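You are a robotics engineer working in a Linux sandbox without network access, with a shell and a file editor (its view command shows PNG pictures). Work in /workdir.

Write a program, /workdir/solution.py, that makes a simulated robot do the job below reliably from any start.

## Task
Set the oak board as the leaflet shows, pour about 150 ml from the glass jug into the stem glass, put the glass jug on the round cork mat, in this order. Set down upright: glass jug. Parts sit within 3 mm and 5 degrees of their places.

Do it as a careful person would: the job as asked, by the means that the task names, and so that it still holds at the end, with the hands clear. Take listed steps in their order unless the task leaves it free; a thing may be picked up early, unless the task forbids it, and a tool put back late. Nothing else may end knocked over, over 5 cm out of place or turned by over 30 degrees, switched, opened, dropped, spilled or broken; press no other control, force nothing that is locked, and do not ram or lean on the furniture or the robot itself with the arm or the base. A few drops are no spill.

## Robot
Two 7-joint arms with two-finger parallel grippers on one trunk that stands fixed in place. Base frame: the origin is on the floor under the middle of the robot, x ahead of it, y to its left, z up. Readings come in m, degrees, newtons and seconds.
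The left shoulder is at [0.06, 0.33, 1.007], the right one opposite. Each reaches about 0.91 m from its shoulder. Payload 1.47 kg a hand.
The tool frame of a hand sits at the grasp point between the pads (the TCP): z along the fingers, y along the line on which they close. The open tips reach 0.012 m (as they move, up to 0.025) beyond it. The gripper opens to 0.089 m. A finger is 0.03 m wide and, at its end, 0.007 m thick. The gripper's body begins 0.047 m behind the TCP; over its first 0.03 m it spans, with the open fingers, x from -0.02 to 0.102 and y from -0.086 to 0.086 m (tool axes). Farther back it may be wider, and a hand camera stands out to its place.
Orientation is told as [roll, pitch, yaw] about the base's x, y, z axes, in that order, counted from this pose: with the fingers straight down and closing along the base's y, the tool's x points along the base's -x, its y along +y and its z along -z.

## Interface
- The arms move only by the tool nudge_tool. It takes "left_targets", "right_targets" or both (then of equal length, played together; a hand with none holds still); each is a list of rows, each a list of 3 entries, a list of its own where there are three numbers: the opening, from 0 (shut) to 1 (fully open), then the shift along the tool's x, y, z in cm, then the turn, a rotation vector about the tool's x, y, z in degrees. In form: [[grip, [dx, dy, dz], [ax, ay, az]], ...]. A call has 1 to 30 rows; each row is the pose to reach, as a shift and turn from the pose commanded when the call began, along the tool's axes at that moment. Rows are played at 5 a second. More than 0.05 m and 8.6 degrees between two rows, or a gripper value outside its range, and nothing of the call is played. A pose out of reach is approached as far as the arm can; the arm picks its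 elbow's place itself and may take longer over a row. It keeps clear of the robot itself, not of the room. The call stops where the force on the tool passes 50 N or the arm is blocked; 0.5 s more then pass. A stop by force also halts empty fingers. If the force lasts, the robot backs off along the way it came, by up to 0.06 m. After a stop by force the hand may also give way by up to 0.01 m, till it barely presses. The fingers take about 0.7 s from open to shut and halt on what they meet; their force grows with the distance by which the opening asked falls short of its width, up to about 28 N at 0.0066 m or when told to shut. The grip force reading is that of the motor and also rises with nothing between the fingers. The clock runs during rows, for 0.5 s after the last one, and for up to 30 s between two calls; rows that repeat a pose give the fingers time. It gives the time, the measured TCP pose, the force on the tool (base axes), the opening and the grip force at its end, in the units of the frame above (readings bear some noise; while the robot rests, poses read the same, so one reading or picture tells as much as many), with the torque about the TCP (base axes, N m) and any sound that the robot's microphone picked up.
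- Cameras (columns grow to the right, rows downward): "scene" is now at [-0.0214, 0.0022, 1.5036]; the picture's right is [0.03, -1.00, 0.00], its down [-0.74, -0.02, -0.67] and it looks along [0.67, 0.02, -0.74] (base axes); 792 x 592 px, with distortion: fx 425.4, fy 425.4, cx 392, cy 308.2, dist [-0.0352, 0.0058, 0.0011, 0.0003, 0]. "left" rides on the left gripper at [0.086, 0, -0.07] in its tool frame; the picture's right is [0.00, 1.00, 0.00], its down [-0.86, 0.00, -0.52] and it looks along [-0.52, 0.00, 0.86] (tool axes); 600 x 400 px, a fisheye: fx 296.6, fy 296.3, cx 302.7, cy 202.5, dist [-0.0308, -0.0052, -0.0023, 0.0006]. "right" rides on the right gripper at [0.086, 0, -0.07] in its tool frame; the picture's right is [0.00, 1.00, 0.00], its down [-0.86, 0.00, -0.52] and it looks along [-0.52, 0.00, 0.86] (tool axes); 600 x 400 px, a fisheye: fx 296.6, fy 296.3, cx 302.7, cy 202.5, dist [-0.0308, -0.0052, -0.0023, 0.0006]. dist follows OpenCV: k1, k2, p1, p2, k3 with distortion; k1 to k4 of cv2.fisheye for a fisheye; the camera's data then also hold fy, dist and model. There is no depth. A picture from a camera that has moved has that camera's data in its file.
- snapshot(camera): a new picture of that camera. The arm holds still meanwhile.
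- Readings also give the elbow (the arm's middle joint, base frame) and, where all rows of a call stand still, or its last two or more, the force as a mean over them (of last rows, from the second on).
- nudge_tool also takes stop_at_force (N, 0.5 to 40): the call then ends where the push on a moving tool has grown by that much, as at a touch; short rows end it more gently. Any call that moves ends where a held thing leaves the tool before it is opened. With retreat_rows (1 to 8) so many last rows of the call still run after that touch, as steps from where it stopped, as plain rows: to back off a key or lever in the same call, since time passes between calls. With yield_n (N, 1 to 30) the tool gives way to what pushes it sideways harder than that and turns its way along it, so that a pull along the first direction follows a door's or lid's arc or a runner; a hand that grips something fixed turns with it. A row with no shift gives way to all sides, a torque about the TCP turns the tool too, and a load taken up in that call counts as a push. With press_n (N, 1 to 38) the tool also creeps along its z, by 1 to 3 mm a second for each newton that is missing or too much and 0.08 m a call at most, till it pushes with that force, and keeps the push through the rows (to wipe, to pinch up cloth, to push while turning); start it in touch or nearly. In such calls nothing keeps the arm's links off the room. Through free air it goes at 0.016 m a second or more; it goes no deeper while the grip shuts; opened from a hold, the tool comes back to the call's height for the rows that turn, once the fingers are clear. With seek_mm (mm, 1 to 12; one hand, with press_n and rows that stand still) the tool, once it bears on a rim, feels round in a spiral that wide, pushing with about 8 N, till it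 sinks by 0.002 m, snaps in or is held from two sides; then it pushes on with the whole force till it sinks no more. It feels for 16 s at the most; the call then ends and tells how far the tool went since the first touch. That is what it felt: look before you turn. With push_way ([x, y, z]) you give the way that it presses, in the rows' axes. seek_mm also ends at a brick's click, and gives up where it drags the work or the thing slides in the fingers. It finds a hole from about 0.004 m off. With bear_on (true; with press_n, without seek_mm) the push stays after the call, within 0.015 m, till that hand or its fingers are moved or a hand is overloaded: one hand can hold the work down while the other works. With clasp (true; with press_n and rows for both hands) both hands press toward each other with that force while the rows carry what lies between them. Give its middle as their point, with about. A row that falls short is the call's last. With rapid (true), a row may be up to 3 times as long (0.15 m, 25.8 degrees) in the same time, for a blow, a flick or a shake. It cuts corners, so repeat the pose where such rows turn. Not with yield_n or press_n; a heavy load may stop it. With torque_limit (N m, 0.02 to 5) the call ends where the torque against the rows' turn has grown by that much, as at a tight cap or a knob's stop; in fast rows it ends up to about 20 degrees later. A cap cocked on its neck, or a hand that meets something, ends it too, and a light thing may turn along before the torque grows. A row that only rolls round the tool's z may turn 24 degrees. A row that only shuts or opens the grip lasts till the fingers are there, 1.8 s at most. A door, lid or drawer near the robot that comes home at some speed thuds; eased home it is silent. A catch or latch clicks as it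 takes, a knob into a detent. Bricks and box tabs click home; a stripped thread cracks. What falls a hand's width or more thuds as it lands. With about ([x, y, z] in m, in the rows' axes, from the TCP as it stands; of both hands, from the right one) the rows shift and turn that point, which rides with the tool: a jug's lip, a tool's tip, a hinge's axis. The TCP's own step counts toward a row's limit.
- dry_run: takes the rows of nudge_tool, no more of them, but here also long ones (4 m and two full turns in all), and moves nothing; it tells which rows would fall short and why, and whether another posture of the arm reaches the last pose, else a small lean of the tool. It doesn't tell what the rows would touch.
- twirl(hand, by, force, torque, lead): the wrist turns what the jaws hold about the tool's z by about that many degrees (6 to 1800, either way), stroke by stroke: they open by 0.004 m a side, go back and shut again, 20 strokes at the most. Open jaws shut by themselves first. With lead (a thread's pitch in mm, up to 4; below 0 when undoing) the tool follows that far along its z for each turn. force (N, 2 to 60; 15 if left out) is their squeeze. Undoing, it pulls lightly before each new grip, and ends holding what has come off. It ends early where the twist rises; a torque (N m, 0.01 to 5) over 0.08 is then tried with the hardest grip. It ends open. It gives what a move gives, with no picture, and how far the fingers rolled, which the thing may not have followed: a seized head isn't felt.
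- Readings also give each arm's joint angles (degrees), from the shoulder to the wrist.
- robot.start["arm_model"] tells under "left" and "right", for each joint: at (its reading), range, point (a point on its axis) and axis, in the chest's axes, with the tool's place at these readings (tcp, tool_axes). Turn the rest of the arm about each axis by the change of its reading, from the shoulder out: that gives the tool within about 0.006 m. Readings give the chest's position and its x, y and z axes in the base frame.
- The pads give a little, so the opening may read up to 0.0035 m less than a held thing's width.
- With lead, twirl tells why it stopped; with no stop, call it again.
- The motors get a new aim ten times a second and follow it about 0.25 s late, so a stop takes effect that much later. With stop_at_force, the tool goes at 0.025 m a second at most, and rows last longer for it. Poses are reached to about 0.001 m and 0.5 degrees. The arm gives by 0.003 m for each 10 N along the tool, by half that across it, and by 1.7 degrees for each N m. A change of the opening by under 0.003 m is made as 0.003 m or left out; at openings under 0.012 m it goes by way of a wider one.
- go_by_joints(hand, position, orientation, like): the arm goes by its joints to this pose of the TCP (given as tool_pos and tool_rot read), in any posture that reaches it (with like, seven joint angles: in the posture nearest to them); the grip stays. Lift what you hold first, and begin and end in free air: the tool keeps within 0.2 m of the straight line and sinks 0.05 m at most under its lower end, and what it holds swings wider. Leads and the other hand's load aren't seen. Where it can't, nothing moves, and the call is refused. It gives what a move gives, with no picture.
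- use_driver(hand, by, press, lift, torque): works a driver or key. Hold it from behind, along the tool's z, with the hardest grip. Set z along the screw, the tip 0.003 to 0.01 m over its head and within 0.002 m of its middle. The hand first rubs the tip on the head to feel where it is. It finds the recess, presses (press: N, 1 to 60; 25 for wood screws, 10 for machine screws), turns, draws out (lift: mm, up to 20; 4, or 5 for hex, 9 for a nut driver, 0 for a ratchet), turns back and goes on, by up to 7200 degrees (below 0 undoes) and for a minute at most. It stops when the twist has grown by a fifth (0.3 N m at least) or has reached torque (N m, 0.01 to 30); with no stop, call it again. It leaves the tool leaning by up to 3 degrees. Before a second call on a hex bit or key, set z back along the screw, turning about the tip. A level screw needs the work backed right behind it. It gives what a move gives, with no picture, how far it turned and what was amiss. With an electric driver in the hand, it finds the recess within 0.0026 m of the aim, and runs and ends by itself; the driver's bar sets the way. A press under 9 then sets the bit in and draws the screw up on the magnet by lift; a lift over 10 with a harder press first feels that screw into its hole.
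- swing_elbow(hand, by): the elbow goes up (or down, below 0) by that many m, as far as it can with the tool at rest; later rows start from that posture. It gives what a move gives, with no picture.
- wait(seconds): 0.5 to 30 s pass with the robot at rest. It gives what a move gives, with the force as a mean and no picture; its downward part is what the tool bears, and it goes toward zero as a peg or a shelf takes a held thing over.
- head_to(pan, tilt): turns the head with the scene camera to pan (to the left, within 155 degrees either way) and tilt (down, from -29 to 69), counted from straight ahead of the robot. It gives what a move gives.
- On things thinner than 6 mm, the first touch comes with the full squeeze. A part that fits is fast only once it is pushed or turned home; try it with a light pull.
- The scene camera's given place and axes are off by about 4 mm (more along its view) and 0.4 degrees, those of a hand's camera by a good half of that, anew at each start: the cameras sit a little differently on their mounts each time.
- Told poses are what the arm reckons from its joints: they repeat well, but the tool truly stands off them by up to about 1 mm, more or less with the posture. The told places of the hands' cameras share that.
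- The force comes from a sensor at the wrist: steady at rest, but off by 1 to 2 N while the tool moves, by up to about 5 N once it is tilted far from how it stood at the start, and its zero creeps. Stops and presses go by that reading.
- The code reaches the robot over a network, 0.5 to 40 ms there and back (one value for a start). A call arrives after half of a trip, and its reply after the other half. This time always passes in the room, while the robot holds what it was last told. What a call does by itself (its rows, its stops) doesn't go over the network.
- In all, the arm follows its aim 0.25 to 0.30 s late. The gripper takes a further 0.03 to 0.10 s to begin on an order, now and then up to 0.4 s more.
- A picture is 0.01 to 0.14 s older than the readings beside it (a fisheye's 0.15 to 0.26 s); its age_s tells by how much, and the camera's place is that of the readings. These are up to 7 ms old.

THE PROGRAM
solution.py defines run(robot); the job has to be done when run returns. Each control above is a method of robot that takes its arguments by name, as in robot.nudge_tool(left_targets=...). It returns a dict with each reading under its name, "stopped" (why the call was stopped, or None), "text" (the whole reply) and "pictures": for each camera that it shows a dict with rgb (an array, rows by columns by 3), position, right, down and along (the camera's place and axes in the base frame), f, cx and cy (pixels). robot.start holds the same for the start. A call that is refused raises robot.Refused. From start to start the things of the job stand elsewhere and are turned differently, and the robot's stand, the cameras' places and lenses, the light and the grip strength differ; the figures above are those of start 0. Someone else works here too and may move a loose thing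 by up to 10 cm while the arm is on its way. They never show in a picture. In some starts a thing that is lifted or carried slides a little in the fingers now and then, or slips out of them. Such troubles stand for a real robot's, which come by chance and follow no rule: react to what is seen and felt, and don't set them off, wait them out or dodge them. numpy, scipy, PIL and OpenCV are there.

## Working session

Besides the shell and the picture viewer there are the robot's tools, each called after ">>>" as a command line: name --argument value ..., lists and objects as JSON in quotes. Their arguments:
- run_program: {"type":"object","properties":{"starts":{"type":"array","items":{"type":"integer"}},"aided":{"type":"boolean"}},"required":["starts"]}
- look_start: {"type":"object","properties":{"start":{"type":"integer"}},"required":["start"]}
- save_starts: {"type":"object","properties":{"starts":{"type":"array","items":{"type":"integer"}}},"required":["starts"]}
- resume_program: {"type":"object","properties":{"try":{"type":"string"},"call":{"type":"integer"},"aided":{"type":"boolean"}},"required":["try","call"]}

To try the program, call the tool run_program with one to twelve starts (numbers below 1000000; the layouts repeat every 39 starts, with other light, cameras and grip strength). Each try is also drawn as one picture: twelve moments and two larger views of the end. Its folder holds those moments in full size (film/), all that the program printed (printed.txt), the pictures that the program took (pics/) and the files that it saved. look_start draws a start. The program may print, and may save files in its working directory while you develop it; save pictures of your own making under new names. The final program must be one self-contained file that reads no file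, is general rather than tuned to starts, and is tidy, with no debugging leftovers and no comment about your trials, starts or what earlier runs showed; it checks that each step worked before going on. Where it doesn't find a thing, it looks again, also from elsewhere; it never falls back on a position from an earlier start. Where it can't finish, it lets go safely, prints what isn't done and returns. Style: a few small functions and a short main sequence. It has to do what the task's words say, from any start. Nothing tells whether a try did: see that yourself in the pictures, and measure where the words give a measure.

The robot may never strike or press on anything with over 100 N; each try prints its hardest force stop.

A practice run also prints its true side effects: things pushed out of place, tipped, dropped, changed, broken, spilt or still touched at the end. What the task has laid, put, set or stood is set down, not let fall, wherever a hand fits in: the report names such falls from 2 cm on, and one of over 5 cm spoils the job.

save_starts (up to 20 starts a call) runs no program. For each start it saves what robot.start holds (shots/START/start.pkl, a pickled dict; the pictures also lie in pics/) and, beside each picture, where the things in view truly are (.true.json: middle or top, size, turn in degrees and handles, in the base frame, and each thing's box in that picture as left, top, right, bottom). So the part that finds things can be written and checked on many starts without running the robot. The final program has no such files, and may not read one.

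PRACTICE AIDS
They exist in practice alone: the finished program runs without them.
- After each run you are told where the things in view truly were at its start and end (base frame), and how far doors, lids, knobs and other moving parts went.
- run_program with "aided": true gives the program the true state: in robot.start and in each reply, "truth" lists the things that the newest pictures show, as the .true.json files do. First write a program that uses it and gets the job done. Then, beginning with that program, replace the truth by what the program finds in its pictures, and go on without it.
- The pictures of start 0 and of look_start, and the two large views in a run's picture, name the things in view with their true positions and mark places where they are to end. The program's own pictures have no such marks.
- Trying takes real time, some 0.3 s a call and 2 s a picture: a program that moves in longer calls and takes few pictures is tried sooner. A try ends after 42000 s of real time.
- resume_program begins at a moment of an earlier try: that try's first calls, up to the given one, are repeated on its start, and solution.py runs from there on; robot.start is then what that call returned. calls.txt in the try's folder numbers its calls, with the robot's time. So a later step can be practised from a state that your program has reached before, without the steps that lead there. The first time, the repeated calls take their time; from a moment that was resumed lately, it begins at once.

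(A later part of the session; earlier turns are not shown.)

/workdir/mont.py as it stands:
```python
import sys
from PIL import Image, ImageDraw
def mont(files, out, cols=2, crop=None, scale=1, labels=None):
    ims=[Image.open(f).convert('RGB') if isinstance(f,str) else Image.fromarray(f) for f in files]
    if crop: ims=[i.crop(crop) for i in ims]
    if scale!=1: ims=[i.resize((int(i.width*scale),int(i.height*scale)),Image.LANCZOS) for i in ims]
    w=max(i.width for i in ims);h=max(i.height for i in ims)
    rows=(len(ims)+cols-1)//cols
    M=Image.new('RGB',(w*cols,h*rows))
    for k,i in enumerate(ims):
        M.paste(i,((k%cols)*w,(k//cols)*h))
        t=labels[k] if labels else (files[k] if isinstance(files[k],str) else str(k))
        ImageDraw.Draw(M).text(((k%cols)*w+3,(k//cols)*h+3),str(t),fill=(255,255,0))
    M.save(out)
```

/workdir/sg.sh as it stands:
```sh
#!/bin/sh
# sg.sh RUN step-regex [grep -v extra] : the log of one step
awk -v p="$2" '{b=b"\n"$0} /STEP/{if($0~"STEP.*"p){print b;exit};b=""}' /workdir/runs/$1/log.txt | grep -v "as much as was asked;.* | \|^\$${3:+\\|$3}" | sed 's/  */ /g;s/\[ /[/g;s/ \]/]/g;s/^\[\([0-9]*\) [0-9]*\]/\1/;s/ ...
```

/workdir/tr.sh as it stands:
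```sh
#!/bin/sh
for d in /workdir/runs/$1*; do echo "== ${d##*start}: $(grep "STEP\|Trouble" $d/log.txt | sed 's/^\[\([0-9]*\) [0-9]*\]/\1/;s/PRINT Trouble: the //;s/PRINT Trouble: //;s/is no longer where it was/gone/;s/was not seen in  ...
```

>>> run_program --starts '[158,163,161,188,177,172,187,168]' --aided true

```text
start 158: the program ran to its end; ended at 2019 s after 1486 calls; force stops 0; side effects: none; picture: runs/043_start158/film.png
truly, at the start (base frame, m): oak board middle [0.731, 0.051, 0.752], turned -88.0 degrees; stem glass middle [0.646, 0.323, 0.833], turned -158.0 degrees; jar of sesame seeds middle [0.634, -0.211, 0.79], turned -2.0 degrees; jar of hemp seeds middle [0.595, -0.068, 0.76], turned 178.0 degrees; jar of chia seeds middle [0.7, -0.25, 0.79], turned -90.0 degrees; covered dish of goji berries middle [0.54, -0.383, 0.767], turned -72.0 degrees; garnish strawberry middle [0.662, -0.151, 0.761], turned -148.0 degrees; wooden seed scoop middle [0.53, -0.221, 0.762], turned 89.0 degrees; red paper straw middle [0.642, 0.495, 0.759], turned -68.0 degrees; green paper straw middle [0.657, 0.458, 0.759], turned -68.0 degrees; glass jug middle [0.771, 0.373, 0.808], turned -68.0 degrees; round cork mat top [0.554, 0.029, 0.748], turned -110.0 degrees
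truly, at the end (base frame, m): oak board middle [0.73, 0.051, 0.752], turned -88.0 degrees; stem glass middle [0.727, 0.151, 0.835], turned 72.0 degrees; jar of sesame seeds middle [0.771, 0.053, 0.792], turned 15.0 degrees; jar of hemp seeds middle [0.773, -0.009, 0.792], turned -129.0 degrees; jar of chia seeds middle [0.774, -0.072, 0.792], turned -14.0 degrees; covered dish of goji berries middle [0.7, -0.062, 0.772], turned 116.0 degrees; garnish strawberry middle [0.696, 0.001, 0.763], turned 150.0 degrees; wooden seed scoop middle [0.692, 0.054, 0.796], turned -88.0 degrees; red paper straw middle [0.77, 0.096, 0.844], turned -21.0 degrees; green paper straw middle [0.673, 0.094, 0.845], turned -6.0 degrees; glass jug middle [0.538, 0.039, 0.808], turned 62.0 degrees; round cork mat top [0.554, 0.029, 0.748], turned -110.0 degrees; dark grey board middle [0.68, 0.401, 0.749], turned -158.0 degrees
FAILED put red straw
FAILED <lambda> 
Done.

start 163: the program ran to its end; ended at 2087 s after 1550 calls; force stops 0; side effects: none; picture: runs/043_start163/film.png
truly, at the start (base frame, m): oak board middle [0.774, -0.038, 0.752], turned -90.0 degrees; stem glass middle [0.623, 0.328, 0.833], turned 150.0 degrees; jar of sesame seeds middle [0.586, -0.158, 0.76], turned -3.0 degrees; jar of hemp seeds middle [0.755, -0.312, 0.79], turned -141.0 degrees; jar of chia seeds middle [0.696, -0.465, 0.79], turned -88.0 degrees; covered dish of goji berries middle [0.577, -0.461, 0.77], turned 170.0 degrees; garnish strawberry middle [0.697, -0.384, 0.761], turned -52.0 degrees; wooden seed scoop middle [0.58, -0.321, 0.762], turned 89.0 degrees; red paper straw middle [0.755, 0.438, 0.759], turned -120.0 degrees; green paper straw middle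 [0.735, 0.403, 0.759], turned -120.0 degrees; glass jug middle [0.74, 0.261, 0.808], turned -120.0 degrees; round cork mat top [0.6, -0.052, 0.748], turned -87.0 degrees
truly, at the end (base frame, m): oak board middle [0.774, -0.038, 0.752], turned -90.0 degrees; stem glass middle [0.776, 0.062, 0.835], turned 141.0 degrees; jar of sesame seeds middle [0.815, -0.039, 0.792], turned -135.0 degrees; jar of hemp seeds middle [0.813, -0.101, 0.792], turned -64.0 degrees; jar of chia seeds middle [0.813, -0.163, 0.792], turned 63.0 degrees; covered dish of goji berries middle [0.739, -0.151, 0.772], turned -148.0 degrees; garnish strawberry middle [0.737, -0.086, 0.763], turned -12.0 degrees; wooden seed scoop middle [0.736, -0.034, 0.796], turned 29.0 degrees; red paper straw middle [0.83, 0.004, 0.845], turned -59.0 degrees; green paper straw middle [0.718, 0.005, 0.845], turned -23.0 degrees; glass jug middle [0.583, -0.048, 0.808], turned 77.0 degrees; round cork mat top [0.6, -0.052, 0.748], turned -87.0 degrees; dark grey board middle [0.67, -0.35, 0.749], turned -90.0 degrees
FAILED face scoop
Done.

start 161: the program ran to its end; ended at 1679 s after 1194 calls; force stops 0; side effects: none; picture: runs/043_start161/film.png
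truly, at the start (base frame, m): oak board middle [0.665, -0.063, 0.752], turned -88.0 degrees; stem glass middle [0.633, 0.412, 0.833], turned 43.0 degrees; jar of sesame seeds middle [0.556, -0.501, 0.79], turned 127.0 degrees; jar of hemp seeds middle [0.484, -0.471, 0.79], turned 0.0 degrees; jar of chia seeds middle [0.654, -0.333, 0.79], turned 26.0 degrees; covered dish of goji berries middle [0.574, -0.39, 0.77], turned -123.0 degrees; garnish strawberry middle [0.53, -0.268, 0.757], turned -75.0 degrees; wooden seed scoop middle [0.48, -0.371, 0.762], turned 89.0 degrees; red paper straw middle [0.699, 0.254, 0.759], turned 133.0 degrees; green paper straw middle [0.672, 0.283, 0.759], turned 133.0 degrees; glass jug middle [0.535, 0.32, 0.808], turned 133.0 degrees; round cork mat top [0.48, -0.044, 0.748], turned -88.0 degrees
truly, at the end (base frame, m): oak board middle [0.665, -0.063, 0.752], turned -88.0 degrees; stem glass middle [0.662, 0.037, 0.835], turned 122.0 degrees; jar of sesame seeds middle [0.781, -0.064, 0.76], turned -179.0 degrees; jar of hemp seeds middle [0.707, -0.124, 0.792], turned -123.0 degrees; jar of chia seeds middle [0.71, -0.186, 0.792], turned -22.0 degrees; covered dish of goji berries middle [0.634, -0.176, 0.772], turned -88.0 degrees; garnish strawberry middle [0.628, -0.116, 0.763], turned 154.0 degrees; wooden seed scoop middle [0.627, -0.061, 0.796], turned 24.0 degrees; red paper straw middle [0.72, -0.018, 0.845], turned -66.0 degrees; green paper straw middle [0.607, -0.02, 0.845], turned -50.0 degrees; glass jug middle [0.461, -0.037, 0.808], turned 75.0 degrees; dark grey board middle [0.57, -0.4, 0.749], turned -90.0 degrees; dark grey board middle [0.63, 0.327, 0.749], turned 43.0 degrees
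FAILED put sesame jar
FAILED face scoop
Done.

start 188: the program ran to its end; ended at 1587 s after 1194 calls; force stops 0; side effects: none; picture: runs/043_start188/film.png
truly, at the start (base frame, m): oak board middle [0.631, -0.079, 0.752], turned 91.0 degrees; stem glass middle [0.581, 0.314, 0.833], turned -4.0 degrees; jar of sesame seeds middle [0.619, -0.46, 0.79], turned 19.0 degrees; jar of hemp seeds middle [0.575, -0.306, 0.79], turned -105.0 degrees; jar of chia seeds middle [0.398, -0.484, 0.79], turned 102.0 degrees; covered dish of goji berries middle [0.527, -0.403, 0.77], turned -151.0 degrees; garnish strawberry middle [0.508, -0.521, 0.761], turned 14.0 degrees; wooden seed scoop middle [0.448, -0.374, 0.762], turned 81.0 degrees; red paper straw middle [0.509, 0.158, 0.759], turned 86.0 degrees; green paper straw middle [0.512, 0.198, 0.759], turned 86.0 degrees; glass jug middle [0.447, 0.324, 0.808], turned 86.0 degrees; round cork mat top [0.434, -0.095, 0.748], turned -102.0 degrees
truly, at the end (base frame, m): oak board middle [0.631, -0.079, 0.752], turned 91.0 degrees; stem glass middle [0.633, -0.179, 0.835], turned 103.0 degrees; jar of sesame seeds middle [0.592, -0.08, 0.792], turned 78.0 degrees; jar of hemp seeds middle [0.59, -0.017, 0.792], turned 166.0 degrees; jar of chia seeds middle [0.59, 0.045, 0.792], turned 29.0 degrees; covered dish of goji berries middle [0.663, 0.033, 0.772], turned -7.0 degrees; garnish strawberry middle [0.668, -0.029, 0.763], turned 73.0 degrees; wooden seed scoop middle [0.67, -0.081, 0.796], turned 89.0 degrees; red paper straw middle [0.576, -0.124, 0.845], turned -7.0 degrees; green paper straw middle [0.689, -0.122, 0.845], turned -67.0 degrees; glass jug middle [0.417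, -0.104, 0.808], turned 120.0 degrees; round cork mat top [0.434, -0.095, 0.748], turned -102.0 degrees; dark grey board middle [0.533, -0.415, 0.749], turned -98.0 degrees; dark grey board middle [0.516, 0.259, 0.749], turned -4.0 degrees
Done.

start 177: the program ran to its end; ended at 2548 s after 1798 calls; force stops 0; side effects: none; picture: runs/043_start177/film.png
truly, at the start (base frame, m): oak board middle [0.778, 0.064, 0.752], turned -91.0 degrees; stem glass middle [0.591, 0.468, 0.833], turned 112.0 degrees; jar of sesame seeds middle [0.692, -0.362, 0.79], turned -129.0 degrees; jar of hemp seeds middle [0.687, -0.186, 0.79], turned 55.0 degrees; jar of chia seeds middle [0.586, -0.32, 0.79], turned -20.0 degrees; covered dish of goji berries middle [0.597, -0.126, 0.767], turned 134.0 degrees; garnish strawberry middle [0.645, -0.28, 0.761], turned -67.0 degrees; wooden seed scoop middle [0.598, -0.232, 0.762], turned 95.0 degrees; red paper straw middle [0.762, 0.472, 0.759], turned -158.0 degrees; green paper straw middle [0.725, 0.457, 0.759], turned -158.0 degrees; glass jug middle [0.641, 0.343, 0.808], turned -158.0 degrees; round cork mat top [0.581, -0.008, 0.748], turned -96.0 degrees
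truly, at the end (base frame, m): oak board middle [0.778, 0.064, 0.752], turned -91.0 degrees; stem glass middle [0.847, 0.099, 0.793], turned 53.0 degrees; jar of sesame seeds middle [0.817, 0.062, 0.792], turned 169.0 degrees; jar of hemp seeds middle [0.816, 0.001, 0.792], turned 7.0 degrees; jar of chia seeds middle [0.815, -0.061, 0.792], turned -86.0 degrees; covered dish of goji berries middle [0.741, -0.047, 0.772], turned 121.0 degrees; garnish strawberry middle [0.74, 0.016, 0.763], turned -108.0 degrees; wooden seed scoop middle [0.739, 0.069, 0.796], turned -3.0 degrees; red paper straw middle [0.848, 0.04, 0.799], turned -160.0 degrees; green paper straw middle [0.723, 0.108, 0.845], turned -69.0 degrees; glass jug middle [0.641, 0.343, 0.808], turned -158.0 degrees; round cork mat top [0.581, -0.008, 0.748], turned -96.0 degrees; dark grey board middle [0.669, 0.435, 0.749], turned 112.0 degrees
FAILED face scoop
FAILED put glass
FAILED put red straw
FAILED pour 
FAILED put jug
FAILED <lambda> 
Done.

start 172: the program ran to its end; ended at 1475 s after 1100 calls; force stops 0; side effects: none; picture: runs/043_start172/film.png
truly, at the start (base frame, m): oak board middle [0.67, -0.082, 0.752], turned -94.0 degrees; stem glass middle [0.679, 0.304, 0.833], turned -19.0 degrees; jar of sesame seeds middle [0.69, -0.494, 0.79], turned 33.0 degrees; jar of hemp seeds middle [0.532, -0.213, 0.76], turned -7.0 degrees; jar of chia seeds middle [0.604, -0.36, 0.79], turned -38.0 degrees; covered dish of goji berries middle [0.561, -0.454, 0.77], turned 123.0 degrees; garnish strawberry middle [0.519, -0.541, 0.757], turned -7.0 degrees; wooden seed scoop middle [0.501, -0.373, 0.762], turned 85.0 degrees; red paper straw middle [0.569, 0.172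, 0.759], turned 71.0 degrees; green paper straw middle [0.582, 0.21, 0.759], turned 71.0 degrees; glass jug middle [0.553, 0.348, 0.808], turned 71.0 degrees; round cork mat top [0.46, -0.037, 0.748], turned -86.0 degrees
truly, at the end (base frame, m): oak board middle [0.67, -0.082, 0.752], turned -94.0 degrees; stem glass middle [0.677, 0.017, 0.835], turned -144.0 degrees; jar of sesame seeds middle [0.709, -0.086, 0.792], turned 74.0 degrees; jar of hemp seeds middle [0.706, -0.148, 0.792], turned 6.0 degrees; jar of chia seeds middle [0.701, -0.209, 0.792], turned -171.0 degrees; covered dish of goji berries middle [0.628, -0.192, 0.772], turned -2.0 degrees; garnish strawberry middle [0.626, -0.13, 0.763], turned -39.0 degrees; wooden seed scoop middle [0.632, -0.076, 0.796], turned 20.0 degrees; red paper straw middle [0.569, 0.172, 0.759], turned 71.0 degrees; green paper straw middle [0.582, 0.209, 0.759], turned 71.0 degrees; glass jug middle [0.448, -0.023, 0.808], turned 43.0 degrees; round cork mat top [0.46, -0.037, 0.748], turned -86.0 degrees; dark grey board middle [0.589, -0.407, 0.749], turned -93.0 degrees
FAILED face scoop
FAILED put red straw
FAILED put green straw
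FAILED <lambda> 
Done.

start 187: the program ran to its end; ended at 4107 s after 2842 calls; force stops 0; side effects: none; picture: runs/043_start187/film.png
truly, at the start (base frame, m): oak board middle [0.657, 0.111, 0.752], turned -85.0 degrees; stem glass middle [0.526, 0.53, 0.833], turned 82.0 degrees; jar of sesame seeds middle [0.544, -0.434, 0.76], turned -1.0 degrees; jar of hemp seeds middle [0.63, -0.197, 0.79], turned 31.0 degrees; jar of chia seeds middle [0.56, -0.194, 0.79], turned -29.0 degrees; covered dish of goji berries middle [0.474, -0.119, 0.768], turned -155.0 degrees; garnish strawberry middle [0.584, -0.095, 0.751], turned -180.0 degrees; wooden seed scoop middle [0.48, -0.222, 0.762], turned 89.0 degrees; red paper straw middle [0.677, 0.448, 0.759], turned 172.0 degrees; green paper straw middle [0.637, 0.453, 0.759], turned 172.0 degrees; glass jug middle [0.507, 0.397, 0.808], turned 172.0 degrees; round cork mat top [0.472, 0.106, 0.748], turned -86.0 degrees
truly, at the end (base frame, m): oak board middle [0.657, 0.111, 0.752], turned -85.0 degrees; stem glass middle [0.645, 0.129, 0.795], turned 171.0 degrees; jar of sesame seeds middle [0.697, 0.115, 0.792], turned -160.0 degrees; jar of hemp seeds middle [0.702, 0.052, 0.792], turned 111.0 degrees; jar of chia seeds middle [0.708, -0.009, 0.792], turned 52.0 degrees; covered dish of goji berries middle [0.632, -0.003, 0.772], turned 90.0 degrees; garnish strawberry middle [0.621, 0.056, 0.763], turned 72.0 degrees; wooden seed scoop middle [0.564, 0.109, 0.767], turned -134.0 degrees; red paper straw middle [0.709, 0.16, 0.845], turned -48.0 degrees; green paper straw middle [0.598, 0.15, 0.845], turned -78.0 degrees; glass jug middle [0.458, 0.09, 0.808], turned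 136.0 degrees; dark grey board middle [0.577, 0.462, 0.749], turned 82.0 degrees
FAILED put glass
FAILED pour 
Done.

start 168: the program did not end by itself; ended at 3869 s after 3199 calls; force stops 0; side effects: spilled 225 ml or g; serve jug is still touched; something was spilt; picture: runs/043_start168/film.png
truly, at the start (base frame, m): oak board middle [0.629, 0.104, 0.752], turned -95.0 degrees; stem glass middle [0.5, 0.436, 0.833], turned 172.0 degrees; jar of sesame seeds middle [0.524, -0.138, 0.79], turned -179.0 degrees; jar of hemp seeds middle [0.416, -0.323, 0.79], turned 30.0 degrees; jar of chia seeds middle [0.495, -0.362, 0.79], turned -145.0 degrees; covered dish of goji berries middle [0.564, -0.211, 0.77], turned -99.0 degrees; garnish strawberry middle [0.509, -0.303, 0.761], turned 140.0 degrees; wooden seed scoop middle [0.461, -0.213, 0.762], turned 79.0 degrees; red paper straw middle [0.581, 0.587, 0.759], turned -98.0 degrees; green paper straw middle [0.576, 0.548, 0.759], turned -98.0 degrees; glass jug middle [0.634, 0.418, 0.808], turned -98.0 degrees; round cork mat top [0.417, 0.02, 0.748], turned -86.0 degrees
truly, at the end (base frame, m): oak board middle [0.629, 0.103, 0.752], turned -95.0 degrees; stem glass middle [0.621, 0.109, 0.794], turned 170.0 degrees; jar of sesame seeds middle [0.669, 0.101, 0.792], turned -124.0 degrees; jar of hemp seeds middle [0.663, 0.037, 0.792], turned -56.0 degrees; jar of chia seeds middle [0.658, -0.025, 0.792], turned -129.0 degrees; covered dish of goji berries middle [0.581, -0.002, 0.783], turned -144.0 degrees; garnish strawberry middle [0.586, 0.055, 0.76], turned 56.0 degrees; wooden seed scoop middle [0.479, 0.215, 0.749], turned -70.0 degrees; red paper straw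 middle [0.69, 0.142, 0.845], turned -81.0 degrees; green paper straw middle [0.528, 0.262, 0.744], turned 7.0 degrees; glass jug middle [0.521, 0.441, 0.877], turned 111.0 degrees; round cork mat top [0.417, 0.02, 0.748], turned -86.0 degrees; dark grey board middle [0.568, 0.487, 0.749], turned 172.0 degrees; dark grey board middle [0.545, -0.256, 0.749], turned -99.0 degrees
FAILED face scoop
FAILED put glass
```

```bash
cd /workdir; ./tr.sh 043 | cut -c1-700
```

```text
== 158: ; 804 red straw gonex4; 975 red straw nowhere; 975 STEP put red straw False; 1332 red straw gonex6; 1482 STEP <lambda>  False
== 161: ; 163 no way to take the sesame jarx2; 173 STEP put sesame jar False; 564 scoop gone; 614 scoop nowhere; 614 STEP face scoop False
== 163: ; 539 scoop gone; 591 scoop nowhere; 591 STEP face scoop False; 628 board notseen; 1030 fingers did not find the red straw
== 168: ; 510 scoop gone; 560 scoop nowhere; 560 STEP face scoop False; 1199 glass does not show in close views; 1283 glass gone; 1422 glass does not show in close views; 1446 fingers did not find the glass; 1465 glass gone; 1571 glass nowhere; 1571 STEP put glass False; 2273 glass does not show in close views; 3155 glass gone
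== 172: ; 500 scoop gone; 573 scoop nowhere; 573 STEP face scoop False; 582 scoop gonex2; 761 scoop nowhere; 761 STEP put red straw False; 770 scoop gone; 819 scoop nowhere; 819 STEP put green straw False; 829 scoop gonex2; 1100 scoop nowhere; 1100 STEP <lambda>  False
== 177: ; 512 scoop gone; 564 scoop nowhere; 564 STEP face scoop False; 713 fingers did not find the glass; 725 glass gone; 799 fingers did not find the glassx2; 844 glass gonex2; 886 STEP put glass False; 945 left hand fell 4 mm and 0 degrees short (stopped in row ; 986 left hand fell 10 mm and 0 degrees short (stopped in row; 1078 glass gone; 1108 left hand fell 53 mm and 0 degrees short (stopped in ro; 1127 left hand fell 49 mm and 0 degrees short (stopped in ro; 1149 left hand fell 49 mm and 1 degrees short (stopped in ro; 1149 STEP put red straw False; 1302 no way to take the jugx2; 1312 STEP pour  False; 1325 no way to take the jugx2; 1335 STEP put jug False; 1355 left hand fell 13 mm 
== 187: ; 1073 glass does not show in close views; 1115 glass gone; 1227 glass does not show in close viewsx4; 1588 STEP put glass False; 2054 glass gonex2; 2547 no place to put the jug aside; 2591 glass gone; 2636 STEP pour  False; 2734 glass gonex3
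== 188: 
```

```bash
cd /workdir && W=120 ./sg.sh 043_start163 "scoop" "anchor\|steer" | head -60
```

```text
435 follow scoop + 0.81 0.81 err [-0.1 -0.7 0.3] tilt 94.1/94
435 find scoop + 0.81 0.80 err [-0.1 -0.7 0.3] tilt 94.0/94
435 plan scoop cost 1.57 right 0.012 pitch 55 camup -0.6 z 0.049 [-27. 34. 0. 96. 50. 87. -137.]
441 follow scoop + 0.56 0.77 err [-0.1 -1.6 0.3] tilt 94.0/94
446 squeeze asked 0.0 got 12.0 F 28.4 27.9 28.0
447 closed 12.0 F 28.0
469 watch [-1.2 -1.8 -0.] 2.2deg sh 0.58 err [-0.9 0.1 1.3] tilt 2.0/1 side 0.9 0.25
475 watch [-0.1 -0.2 -0.3] 0.5deg sh 0.63 err [-0.3 -0.8 0.5] tilt 0.5/0 
479 watch [2.9 0.9 -0.7] 1.7deg sh 0.63 err [1.3 0. -0.6] tilt 1.6/0 
483 DIP False [-0.1 -0. 0.3] slide 0.0
487 DIP False [-0.1 0.1 0.4] slide 0.0
491 DIP False [0.2 0.1 0.2] slide 0.0
495 DIP False [0.7 0.2 -0.8] slide 0.0
499 DIP False [-0.5 -0.2 0.3] slide 0.0
503 DIP False [0.3 0.7 -0.4] slide 0.0
509 DIP + [-0.3 0.2 -9.6] slide 0.0
509 ENTER +
531 follow scoop + -0.13 0.73 err [1.7 0.8 0.1] tilt 0.6/1
531 SEATS scoop [0.3 -0.5 0.2] [0.5 0.6 121.7] err [2.5 0.4 -0.1] tilt 0.0/1
531 GUIDE 121.7 cost 0.7 left
539 follow scoop False -0.32 0.00 err [1.7 0.8 0.1] tilt 0.6/1
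539 T: the scoop is no longer where it was
555 find scoop False -0.10 0.48 err [1.7 0.8 0.1] tilt 0.6/1
567 find scoop False 0.03 0.55 err [1.7 0.8 0.1] tilt 0.6/1
579 find scoop False 0.16 0.52 err [1.7 0.8 0.1] tilt 0.6/1
591 find scoop False -0.19 0.56 err [1.7 0.8 0.1] tilt 0.6/1
591 T: the scoop is nowhere to be seen
591 STEP face scoop False
```

```bash
cd /workdir; for d in runs/043*; do echo $d $(stat -c %y $d/log.txt | cut -c6-19) $(ls $d/pics | wc -l) $(stat -c %y $d/pics/$(ls $d/pics | head -1) | cut -c6-19) $(stat -c %y $d/film.png | cut -c6-19); done; ls runs/043_start168; tail -3 runs/043_start168/calls.txt | cut -c1-200; tail -5 runs/043_start168/log.txt | cut -c1-150; df -h /workdir | tail -1
```

```text
runs/043_start158 12-31 21:16:31 760 01-01 00:00:00 01-01 00:00:00
runs/043_start161 12-31 21:10:49 614 01-01 00:00:00 01-01 00:00:00
runs/043_start163 12-31 21:19:35 712 01-01 00:00:00 01-01 00:00:00
runs/043_start168 01-01 07:59:15 1884 01-01 00:00:00 01-01 00:00:00
runs/043_start172 12-31 21:08:19 592 01-01 00:00:00 01-01 00:00:00
runs/043_start177 12-31 21:16:36 892 01-01 00:00:00 01-01 00:00:00
runs/043_start187 12-31 21:41:54 1432 01-01 00:00:00 01-01 00:00:00
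runs/043_start188 12-31 21:07:28 600 01-01 00:00:00 01-01 00:00:00
calls.txt
film
film.png
log.txt
pics
printed.txt
solution.py
3188 3861.6 s go_by_joints
3189 3862.6 s wait
3190 3869.2 s nudge_tool
[3155 3812] follow glass True score 0.23 share 0.38 err [ 17.6 -77.6  48.7] tilt 1.4/83 0.1s
[3155 3812] find glass False score 0.23 share 0.38 err [ 17.6 -77.6  48.7] tilt 1.4/83 0.4s
[3155 3812] PRINT Trouble: the glass is no longer where it was
[3167 3827] find glass True score 0.58 share 0.32 err [-279.7   -9.6   32. ] tilt 2.6/83 1.7s
[3186 3858] watch UNSEEN [-2.7 -0.5  0.6] 1.0deg sh 0.09 err [ 17.3   4.5 -63.5] tilt 0.9/10 side 1.0 0.27
/dev/vda        252G  7.2G   74G   9% /
```

```bash
cd /workdir; cat show.py; cat lib.py | head -60; for s in 161 168 172 177; do grep -A2 "GUIDE" runs/043_start$s/log.txt | head -3 | cut -c1-110; done
```

```text
"""show.py RUN call[:name] ... : overlays of the logged fits"""
import sys,pickle,glob,cv2,numpy as np
from mont import mont
run=glob.glob(f'/workdir/runs/{sys.argv[1]}')[0];L=pickle.load(open(run+'/log.pkl','rb'))
PIC=dict(zip([int(l.split()[0]) for l in open(run+'/calls.txt') if 'snapshot' in l],sorted(glob.glob(run+'/pics/*.png'),key=lambda f:int(f.split('/')[-1].split('_')[0]))[3:]))
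ims=[];lab=[];S=2;C=200;full=False
for a in sys.argv[2:]:
    if a=='full': full=True;S=1;continue
    if a[0]=='x': S=float(a[1:]);continue
    n,_,name=a.partition(':');V={}
    for k,nm,P,views in L['fits']:
        if k==int(n) and name in nm:
            for vn,_,tr in views: V.setdefault(vn,[]).append(tr)
    if not V: V={int(n):[]}
    for vn,trs in V.items():
        f=PIC[vn];im=cv2.resize(cv2.imread(f)[:,:,::-1],None,fx=S,fy=S,interpolation=cv2.INTER_CUBIC)
        for px,nn in trs:
            for p,m in zip((px+.5)*S-.5,nn): cv2.line(im,tuple((p*16).astype(int)),tuple(((p+m*1.5)*16).astype(int)),(0,255,255),1,cv2.LINE_AA,4)
        if not full:
            c=trs[0][0] if trs and len(trs[0][0]) else np.array([[300,200]]);c=((c.min(0)+c.max(0))/2*S).astype(int)
            im=np.pad(im,((C,C),(C,C),(0,0)))[c[1]:c[1]+2*C,c[0]:c[0]+2*C]
        ims.append(np.ascontiguousarray(im));lab.append(f'{a} {vn}')
mont(ims,'/workdir/v/a.png',min(len(ims),3 if full else 4),labels=lab)
import glob,pickle,sys,os,time
for _f in sorted(glob.glob('/workdir/src/*.py')): exec(compile(open(_f).read(),_f,'exec'))
from mont import mont
np.set_printoptions(precision=3,suppress=True,linewidth=200)
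def overlay(view,items,scale=2,crop=None,gamma=1):
    im=cv2.resize(np.clip(view.rgb,0,255),None,fx=scale,fy=scale,interpolation=cv2.INTER_CUBIC)
    im=(255*(np.clip(im,0,255)/255.)**gamma).astype(np.uint8);allp=[]
    for shape,T in items:
        pts,px,n,c=trace(view,shape,inv(view.pose)@T)
        for p,m in zip((px+0.5)*scale-0.5,n):
            cv2.line(im,tuple((p*16).astype(int)),tuple(((p+m*2.5)*16).astype(int)),(0,255,255),1,cv2.LINE_AA,4)
        allp.append(px)
    if crop:
        c=np.concatenate(allp);c=((c.min(0)+c.max(0))/2*scale).astype(int) if len(c) else np.array([300,200])*scale
        im=np.pad(im,((crop,crop),(crop,crop),(0,0)));im=im[c[1]:c[1]+2*crop,c[0]:c[0]+2*crop]
    return im
def thaw(d):
    v=View.__new__(View);v.__dict__.update(d);v.rgb=np.float32(v.rgb);v.free=np.float32(v.free);v.soft=np.log(cv2.GaussianBlur(v.rgb,(0,0),1.2)+20);return v
def survey(s):
    D,T=pickle.load(open(sorted(glob.glob(f'/workdir/runs/*_start{s}/survey.pkl'))[-1],'rb'))
    return [thaw(d) for d in D],T
import json
class Run:
    def __init__(s,pat):
        s.dir=sorted(glob.glob(f'/workdir/runs/{pat}'))[-1];L=pickle.load(open(s.dir+'/log.pkl','rb'));s.fits=L['fits'];s.L=L
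        s.V={v[0]:v for v in L['views'] if v and v[1]>=0}
        s.pics=[f for f in sorted(glob.glob(s.dir+'/pics/*.png'),key=lambda f:int(f.split('/')[-1].split('_')[0])) if '/000_' not in f[len(s.dir):]]
    def view(s,n):
        _,k,P,free,truth=s.V[n];p=json.load(open(s.pics[k][:-3]+'json'));p['rgb']=cv2.imread(s.pics[k])[:,:,::-1];p.setdefault('model','')
        v=View(p);v.pose=P;v.free=np.float32(np.unpackbits(free)[:v.free.size].reshape(v.free.shape));v.truth=truth;v.n=n;return v
    def sets(s,name):
        return [(n,nm,P,[s.view(v[0]) for v in vs]) for n,nm,P,vs in s.fits if name in nm]
def plot(x,ys,lo=None,hi=None,size=(380,180)):
    im=np.full((size[1],size[0],3),255,np.uint8);ys=np.array(ys);lo=ys.min() if lo is None else lo;hi=ys.max() if hi is None else hi
    X=lambda v:(np.asarray(v)-np.min(x))/np.ptp(x)*(size[0]-1);Y=lambda v:(hi-np.asarray(v))/(hi-lo)*(size[1]-1)
    cv2.line(im,(int(X(0)),0),(int(X(0)),size[1]),(200,200,200));cv2.line(im,(0,int(Y(0))),(size[0],int(Y(0))),(200,200,200));cv2.rectangle(im,(0,0),(size[0]-1,size[1]-1),(0,0,0))
    for y,c in zip(ys,[(0,0,255),(255,0,0),(0,160,0),(200,0,200),(0,0,0)]): cv2.polylines(im,[np.int32(np.c_[X(x),Y(y)])],False,c,1,cv2.LINE_AA)
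    cv2.putText(im,'%.2f..%.2f'%(lo,hi),(size[0]-100,12),0,.4,(0,0,0));return im
S8=(41,47,55,70,50,71,40,100)
def tr(v,key): return [x for x in v.truth if key in x['name']][0]
def table_of(R,upto='jug'):
    """a Table (no robot) with the flats as the run found them, and the survey views"""
    t=Table.__new__(Table);A=Arm
    class N:
        def __init__(s,r,side): s.side=side;s.held=None;s.outward=1 if side=='left' else -1
    globals()['Arm']=N;Table.__init__(t,None);globals()['Arm']=A
    for th in t.flats+[t.leaflet]:
        f=[f for f in R.fits if f[1]==th.name]
        if f: th.pose=f[0][2]
    V=[R.view(n) for n in sorted(R.V)[:7]];t.board.pose=t.board.fit(V[1:],t.board.pose,WIDE)[0]
    return t,V
def raw_poses(R):
    """camera poses before any anchoring"""
    J={}
    for n,v in R.V.items():
        p=json.load(open(R.pics[v[1]][:-3]+'json'));J[n]=(R.pics[v[1]].split('_')[-1],pose(Rotation.from_matrix(np.column_stack([p['right'],p['down'],p['along']])).as_rotvec(),p['position']))
    out={}
    for cam in ('left.png','right.png'):
        ns=[n for n in J if J[n][0]==cam];A=np.array([J[n][1] for n in ns]);B=np.array([R.V[n][2] for n in ns])
        f=lambda x:pose(place=x[6:])@A@pose(x[3:6],x[:3])
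[558 879] GUIDE 114.0 cost 0.8 right
[564 890] follow scoop False score 0.10 share 0.39 err [ 0.3  0.1 -0.1] tilt 0.7/0 0.0s
[564 890] PRINT Trouble: the scoop is no longer where it was
[474 710] GUIDE 117.0 cost 0.6 left
[480 720] follow scoop True score -0.44 share 0.71 err [ 0.9 -1.  -1.5] tilt 0.3/0 0.0s
[485 728] squeeze asked 0.0 got 20.1 F 27.7 27.9 28.2
[494 707] GUIDE 119.9 cost 0.8 right
[500 720] follow scoop False score 0.12 share 0.40 err [ 1.1 -0.7 -1. ] tilt 0.6/0 0.0s
[500 720] PRINT Trouble: the scoop is no longer where it was
[474 704] GUIDE 118.4 cost 0.7 left
[480 716] follow scoop True score 0.21 share 0.64 err [-0.9  0.2 -0.6] tilt 0.4/0 0.0s
[485 724] squeeze asked 0.0 got 19.9 F 27.3 27.8 28.0
```

```bash
cd /workdir; for s in 168 177; do grep -A9 "GUIDE" runs/043_start$s/log.txt | grep -v anchor | head -10 | tail -6| cut -c1-120; done; for a in "163 539" "161 564" "172 500"; do set -- $a; python3 show.py 043_start$1 $2; cp v/a.png v/s$1.png; done; python3 show.py 043_start168 510; python3 -c "
import cv2,numpy as np
cv2.imwrite('v/a.png',np.hstack([cv2.imread('v/%s.png'%n) for n in ('s163','s161','s172','a')]))"
```

```text
[504 758] follow scoop True score -0.40 share 0.73 err [ 1.2 -1.4 -0.3] tilt 0.4/0 0.3s
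[504 758] SEATS scoop [-0.5  0.   0.5] [-0.2 -0.3  3. ] err [ 0.4 -1.1 -0.7] tilt 0.0/0
[504 758] GUIDE 3.0 cost 0.6 left
[510 768] follow scoop False score 0.04 share 0.40 err [ 1.2 -1.4 -0.3] tilt 0.4/0 0.0s
[510 768] PRINT Trouble: the scoop is no longer where it was
[524 784] find scoop False score -0.36 share 0.57 err [ 1.2 -1.4 -0.3] tilt 0.4/0 2.3s
[504 751] follow scoop True score -0.19 share 0.72 err [-0.5  1.  -0.8] tilt 0.9/1 0.3s
[504 751] SEATS scoop [ 0.7 -0.7 -0.2] [-0.5  0.9 90.3] err [ 0.4  0.9 -0.6] tilt 0.0/1
[504 751] GUIDE 90.3 cost 0.7 right
[512 765] follow scoop False score -0.19 share 0.00 err [-0.5  1.  -0.8] tilt 0.9/1 0.0s
[512 765] PRINT Trouble: the scoop is no longer where it was
[528 787] find scoop False score -0.07 share 0.43 err [-0.5  1.  -0.8] tilt 0.9/1 2.2sTraceback (most recent call last):
  File "/workdir/show.py", line 4, in <module>
    run=glob.glob(f'/workdir/runs/{sys.argv[1]}')[0];L=pickle.load(open(run+'/log.pkl','rb'))
                                                                   ~~~~^^^^^^^^^^^^^^^^^^^^^
FileNotFoundError: [Errno 2] No such file or directory: '/workdir/runs/043_start168/log.pkl'
```

View /workdir/v/a.png

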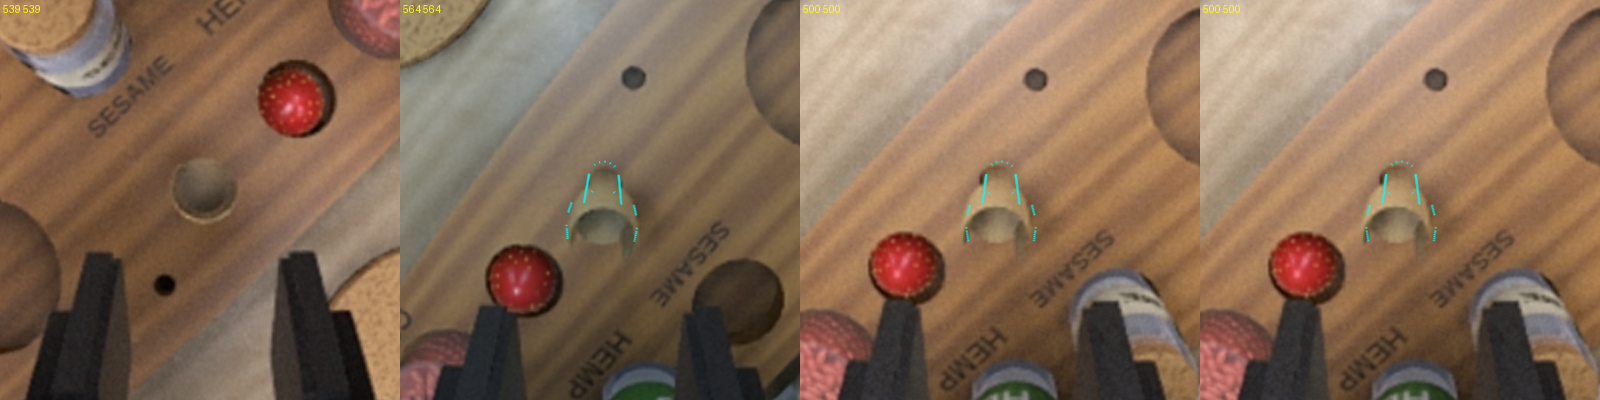

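```bash
cd /workdir; for s in 177 187 168; do echo "== $s"; W=135 ./sg.sh 043_start$s "glass" "squeeze" | head -22; done
```

```text
== 177
564 PRINT FAILED face scoop
573 follow glass + 0.55 0.74 err [-0.9 -0. 1.1] tilt 0.2/0
573 find glass + 0.55 0.72 err [-0.9 -0. 1.1] tilt 0.2/0
573 plan glass cost 2.75 left 0.069 pitch 30 camup 0.9 z 0.118 [-38. -0. 2. 153. -50. -40. 24.]
580 follow glass + 0.37 0.79 err [-2.1 -0.8 1.1] tilt 0.0/0
586 closed 68.3 F 27.3
600 anchor 3 [1.4 -1.1 0.4] [-0. -0. -0.2] 0.64
605 anchor 1 [0.2 0.6 0.7] [0. 0. -0.2] 0.66
607 watch ADOPT [7.6 -5.2 0.1] 4.3deg sh 0.46 err [0.1 -1.4 -0.1] tilt 4.5/0 side 1.0 0.23
621 anchor 3 [1.2 -1.2 0.2] [-0. -0. -0.1] 0.66
626 anchor 1 [-0.2 0.5 0.5] [0. 0. -0.1] 0.64
628 watch ADOPT [0.2 -0.1 -27.2] 0.3deg sh 0.53 err [0.8 -2. -26.5] tilt 0.3/4 side 1.0 0.23
642 anchor 3 [1.3 -1.5 0.1] [-0. -0. -0.1] 0.64
647 anchor 1 [0.7 0.3 1.] [0.1 0. -0.3] 0.78
649 watch ADOPT [0.7 0. -15.8] 0.6deg sh 0.39 err [1.8 -2.5 -42.3] tilt 0.4/4 side 0.9 0.23
663 anchor 3 [1.2 -1.7 0.3] [-0. -0. -0.2] 0.60
668 anchor 1 [0.2 0.7 0.5] [0. -0. -0.1] 0.66
670 watch [0.5 -0.3 -7.] 0.1deg sh 0.32 err [1. -2.7 -49.3] tilt 0.4/4 side 0.9 0.24
678 DIP + [-0. 0.7 -9.1] slide 0.0
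678 ENTER +
682 steer off [-0.1 -1. 0.1] [0.43, -0.15, -2.01]
693 anchor 1 [0.6 -0.2 -0.5] [-0. -0. 0.] 0.79
== 187
632 follow glass + 0.45 0.51 err [0.7 0.5 1.4] tilt 0.6/0
632 find glass + 0.45 0.51 err [0.7 0.4 1.5] tilt 0.6/0
632 plan glass cost 2.79 left 0.069 pitch 30 camup 0.9 z 0.118 [-46. 46. -4. 63. 44. 116. -134.]
639 follow glass + 0.39 0.54 err [-0.1 0.3 1.7] tilt 0.0/0
645 closed 67.2 F 28.1
659 anchor 3 [1.8 -0.6 0.5] [-0. -0. -0.] 0.40
665 anchor 1 [-0.1 -0.3 -0.8] [0. 0. -0.] 0.76
667 watch ADOPT [1.1 -8.9 -8.1] 5.8deg sh 0.30 err [5.5 -3.7 -3.9] tilt 6.0/1 SLID [-4. -0. -0.] side 1.0 0.22
682 anchor 3 [2. -1. 0.4] [-0. -0. 0.] 0.48
687 anchor 1 [0.1 -0.3 -1.2] [0. 0. -0.1] 0.76
689 watch [2.9 1.3 0.1] 2.3deg sh 0.39 err [3.5 -3.5 1.3] tilt 2.4/7 SLID [-9. -1. 0.] side 1.0 0.29
695 DIP False [-0.2 0.2 1.5] slide 0.0
699 DIP False [0. -0.3 1.6] slide 0.0
703 DIP False [-0.4 0. 1.5] slide 0.0
707 DIP False [1. -0.5 1.1] slide 0.0
711 DIP False [-0.9 0.4 1.6] slide 0.0
715 DIP False [0.6 -0.6 1.] slide 0.0
719 watch [0.2 1. -10.9] 3.0deg sh 0.42 err [8.9 -4.2 -10.] tilt 3.2/7 SLID [-9. -1. 0.] 
723 watch [2. 0.4 5.4] 1.2deg sh 0.31 err [13.4 -3.1 -4.1] tilt 1.4/10 SLID [-9. -1. 0.] 
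729 DIP False [0.5 0.3 -2.5] slide 0.0
735 DIP False [0.2 -0.6 -2.5] slide 0.0
741 DIP False [0.7 0.1 -2.8] slide 0.0
== 168
560 PRINT FAILED face scoop
569 follow glass + 0.47 0.56 err [0.6 -0.5 -1.2] tilt 0.2/0
569 find glass + 0.47 0.55 err [0.6 -0.5 -1.2] tilt 0.2/0
569 plan glass cost 2.79 left 0.069 pitch 30 camup 0.9 z 0.118 [-51. 6. 4. 124. 57. 82. -132.]
576 follow glass + 0.41 0.53 err [0.9 0.3 -1.2] tilt 0.0/0
582 closed 67.6 F 27.4
585 REFUSED go_by_joints it found no way there; nothing moved
597 anchor 3 [-1.4 -0.5 0.4] [0. 0. 0.2] 0.75
602 anchor 1 [-1.8 -1.4 1.] [0. 0.1 -0.] 0.74
604 watch ADOPT [-4.7 4.3 -0.7] 3.2deg sh 0.43 err [-2.3 1.2 -2.] tilt 2.9/0 side 1.0 0.23
618 anchor 3 [-1.5 -0.2 0.4] [0. -0. 0.1] 0.58
623 anchor 1 [-1.2 -0.6 0.9] [0.1 0.1 -0.1] 0.82
625 watch [5.5 -3.8 2.2] 3.3deg sh 0.45 err [-1.2 -1.4 -0.3] tilt 3.0/3 side 0.9 0.30
631 DIP False [-0.2 -0.5 -1.2] slide 0.0
635 DIP False [0.4 -0.5 -1.2] slide 0.0
639 DIP False [0.2 -0.2 -1.4] slide 0.0
643 DIP False [-0.5 -0.2 -1.3] slide 0.0
647 DIP False [0.3 0.8 -1.3] slide 0.0
651 DIP False [-0.2 0.1 -1.3] slide 0.0
655 watch [-3.7 0.1 2.1] 3.2deg sh 0.36 err [-0.9 1.5 0.6] tilt 3.2/3 
659 watch [-3.4 1.7 -0.5] 2.6deg sh 0.31 err [-0.5 0.8 -0.7] tilt 2.4/6 
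663 DIP False [-0.4 0.3 -0.1] slide 0.0
```

```bash
cd /workdir && for s in 158 161 163 188 172; do echo "== $s"; W=115 ./sg.sh 043_start$s "glass" "squeeze\|anchor\|follow\|find\|closed\|ENTER\|steer\|STEP" | head -12; done; cat wz.py wt.py; python3 show.py 043_start177 607:watch 628:watch full
```

```text
== 158
620 plan glass cost 1.61 left 0.01 pitch 15 camup 1.0 z 0.045 [16. 42. 21. 96. -80. 97. 140.]
635 REFUSED go_by_joints it found no way there; nothing moved
637 REFUSED go_by_joints it found no way there; nothing moved
657 watch [0.2 -0.3 0.5] 0.7deg sh 0.46 err [-0.7 -0.7 0.4] tilt 0.9/0 side 1.0 0.23
665 DIP + [-0.1 -0.2 -8.9] slide 0.0
687 SEATS glass [-0.1 0. 0.8] [0. 0.1 45.] err [1. 0.5 0.6] tilt 0.1/0
== 161
614 PRINT FAILED face scoop
624 plan glass cost 2.30 left 0.01 pitch 15 camup 1.0 z 0.045 [-47. 53. 14. 78. 54. 93. -131.]
658 watch [-1.1 0. 2.5] 0.4deg sh 0.48 err [-0. 1.1 0.7] tilt 0.2/0 side 1.0 0.30
666 DIP + [-0.5 -0.3 -8.8] slide 0.0
687 SEATS glass [0.2 -0.1 0.4] [-0.1 0. -104.9] err [0.8 -0. 0.8] tilt 0.0/0
== 163
591 PRINT FAILED face scoop
600 plan glass cost 2.76 left 0.069 pitch 15 camup 1.0 z 0.117 [-35. 57. 12. 58. 51. 110. -124.]
628 T: the board was not seen in its place
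659 watch [2.1 -0.1 -0.2] 1.2deg sh 0.45 err [0.7 -0.9 -0.2] tilt 1.2/0 side 1.0 0.30
665 DIP False [-0.1 -0.1 -0.3] slide 0.0
669 DIP False [0.4 -0.1 -0.5] slide 0.0
673 DIP False [-0. 0.2 -0.6] slide 0.0
677 DIP False [0.4 0.6 -0.8] slide 0.0
681 DIP False [0.5 -0.6 -0.5] slide 0.0
685 DIP False [0.4 -0.6 -0.7] slide 0.0
689 watch [1.9 -0.2 -0.6] 1.1deg sh 0.45 err [0.3 -1.1 -0.4] tilt 0.9/0 
693 watch [-0.1 0.2 0.8] 0.5deg sh 0.49 err [0. -0.9 0.] tilt 0.7/1 
== 188
522 plan glass cost 1.83 left 0.01 pitch 15 camup 1.0 z 0.045 [-32. 63. 10. 57. 45. 113. -132.]
537 REFUSED go_by_joints it found no way there; nothing moved
557 watch [0.2 -0.1 1.3] 0.6deg sh 0.47 err [0.1 -0.9 0.] tilt 0.7/0 side 0.9 0.23
565 DIP + [-0.4 0.2 -9.2] slide 0.0
590 SEATS glass [-0.1 0.3 0.6] [0. -0.1 105.2] err [-0.5 -0.3 0.4] tilt 0.1/0
== 172
573 PRINT FAILED face scoop
582 T: the scoop is no longer where it was
640 plan glass cost 3.23 left 0.069 pitch 15 camup 1.0 z 0.117 [45. 72. -45. 43. -28. 101. 108.]
674 watch [0.8 -0.4 -1.8] 0.7deg sh 0.45 err [-0.1 -0.3 -0.9] tilt 0.5/0 side 0.9 0.23
682 DIP + [-0. 0.7 -9.6] slide 0.0
697 MOVED wooden seed scoop [4. -2. 0.] since 674 tilt 1
703 SEATS glass [0.1 0. 1.1] [-0.1 0. 60.] err [0.1 0.3 -0.6] tilt 0.1/0
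"""wz.py RUN call...: the two watch views, zoomed on the hole"""
from lib import *
R=Run(sys.argv[1]);t,_=table_of(R);ims=[]
for n in map(int,sys.argv[2:]):
    w=[w for w in R.L['watch'] if w[0]==n][0];th=[p for p in t.loose if p.name==w[1]][0]
    bo=[f for f in R.fits if f[1]=='board' and f[0]<n and len(f[3])==1][-2][2]
    for k,P,fr,hole in w[5]:
        v=R.view(k);v.pose=P;v.hole=hole;v.free[:]=1;s=7;im=overlay(v,[(th.shape,w[4]),(t.board.shape,bo)],s);c=np.int32((v.project(hole[0]+(0,0,.005))+.5)*s)
        ims.append(np.pad(im,((170,170),(170,170),(0,0)))[max(c[1],0):max(c[1],0)+340,max(c[0],0):max(c[0],0)+340])
n=int(sys.argv[2]);w=[w for w in R.L['watch'] if w[0]==n][0]
top=np.hstack([np.uint8(np.clip(R.view(k[0]).rgb,0,255)) for k in w[5]]);b=np.hstack(ims);top=cv2.resize(top,(b.shape[1],int(400*b.shape[1]/1200)))
cv2.imwrite('v/a.png',np.vstack([top,b])[:,:,::-1])
"""wt.py RUN name: refit logged watch views: own only / helper only / both, relative to the logged fit"""
from lib import *
R=Run(sys.argv[1]);t,_=table_of(R)
for w in [w for w in R.L['watch'] if sys.argv[2] in w[1]][::int(sys.argv[3])][:14]:
    th=[p for p in t.loose if p.name==w[1]][0];V=[]
    for k,P,fr,hole in w[5]: v=R.view(k);v.pose=P;v.hole=hole;v.free=np.float32(np.unpackbits(fr)[:v.free.size].reshape(v.free.shape));V.append(v)
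    J,s0=th.best_fit(V,[w[3]]);a,s1=Thing.fit(th,V[:1],J);b,s2=Thing.fit(th,V[1:],J)
    F,H=(th.shape.facing(J,v.pose[:3,3]) for v in V);E=np.outer((0,th.height),(0,0,1));d=lambda F,a:np.round(1000*(carry(inv(F)@a,E)-E).ravel()[:4],1)
    print(w[0],'old',d(F,w[4])[:3],'own',d(F,a),'helper',d(H,b)[:3],'%.2f %.2f %.2f'%(s0,s1,s2),'at %.0f z %.0f'%(np.degrees(rotvec_of(inv(F)@H)[2]),1000*carry(inv(F),V[0].pose[None,:3,3])[0,2]))
```

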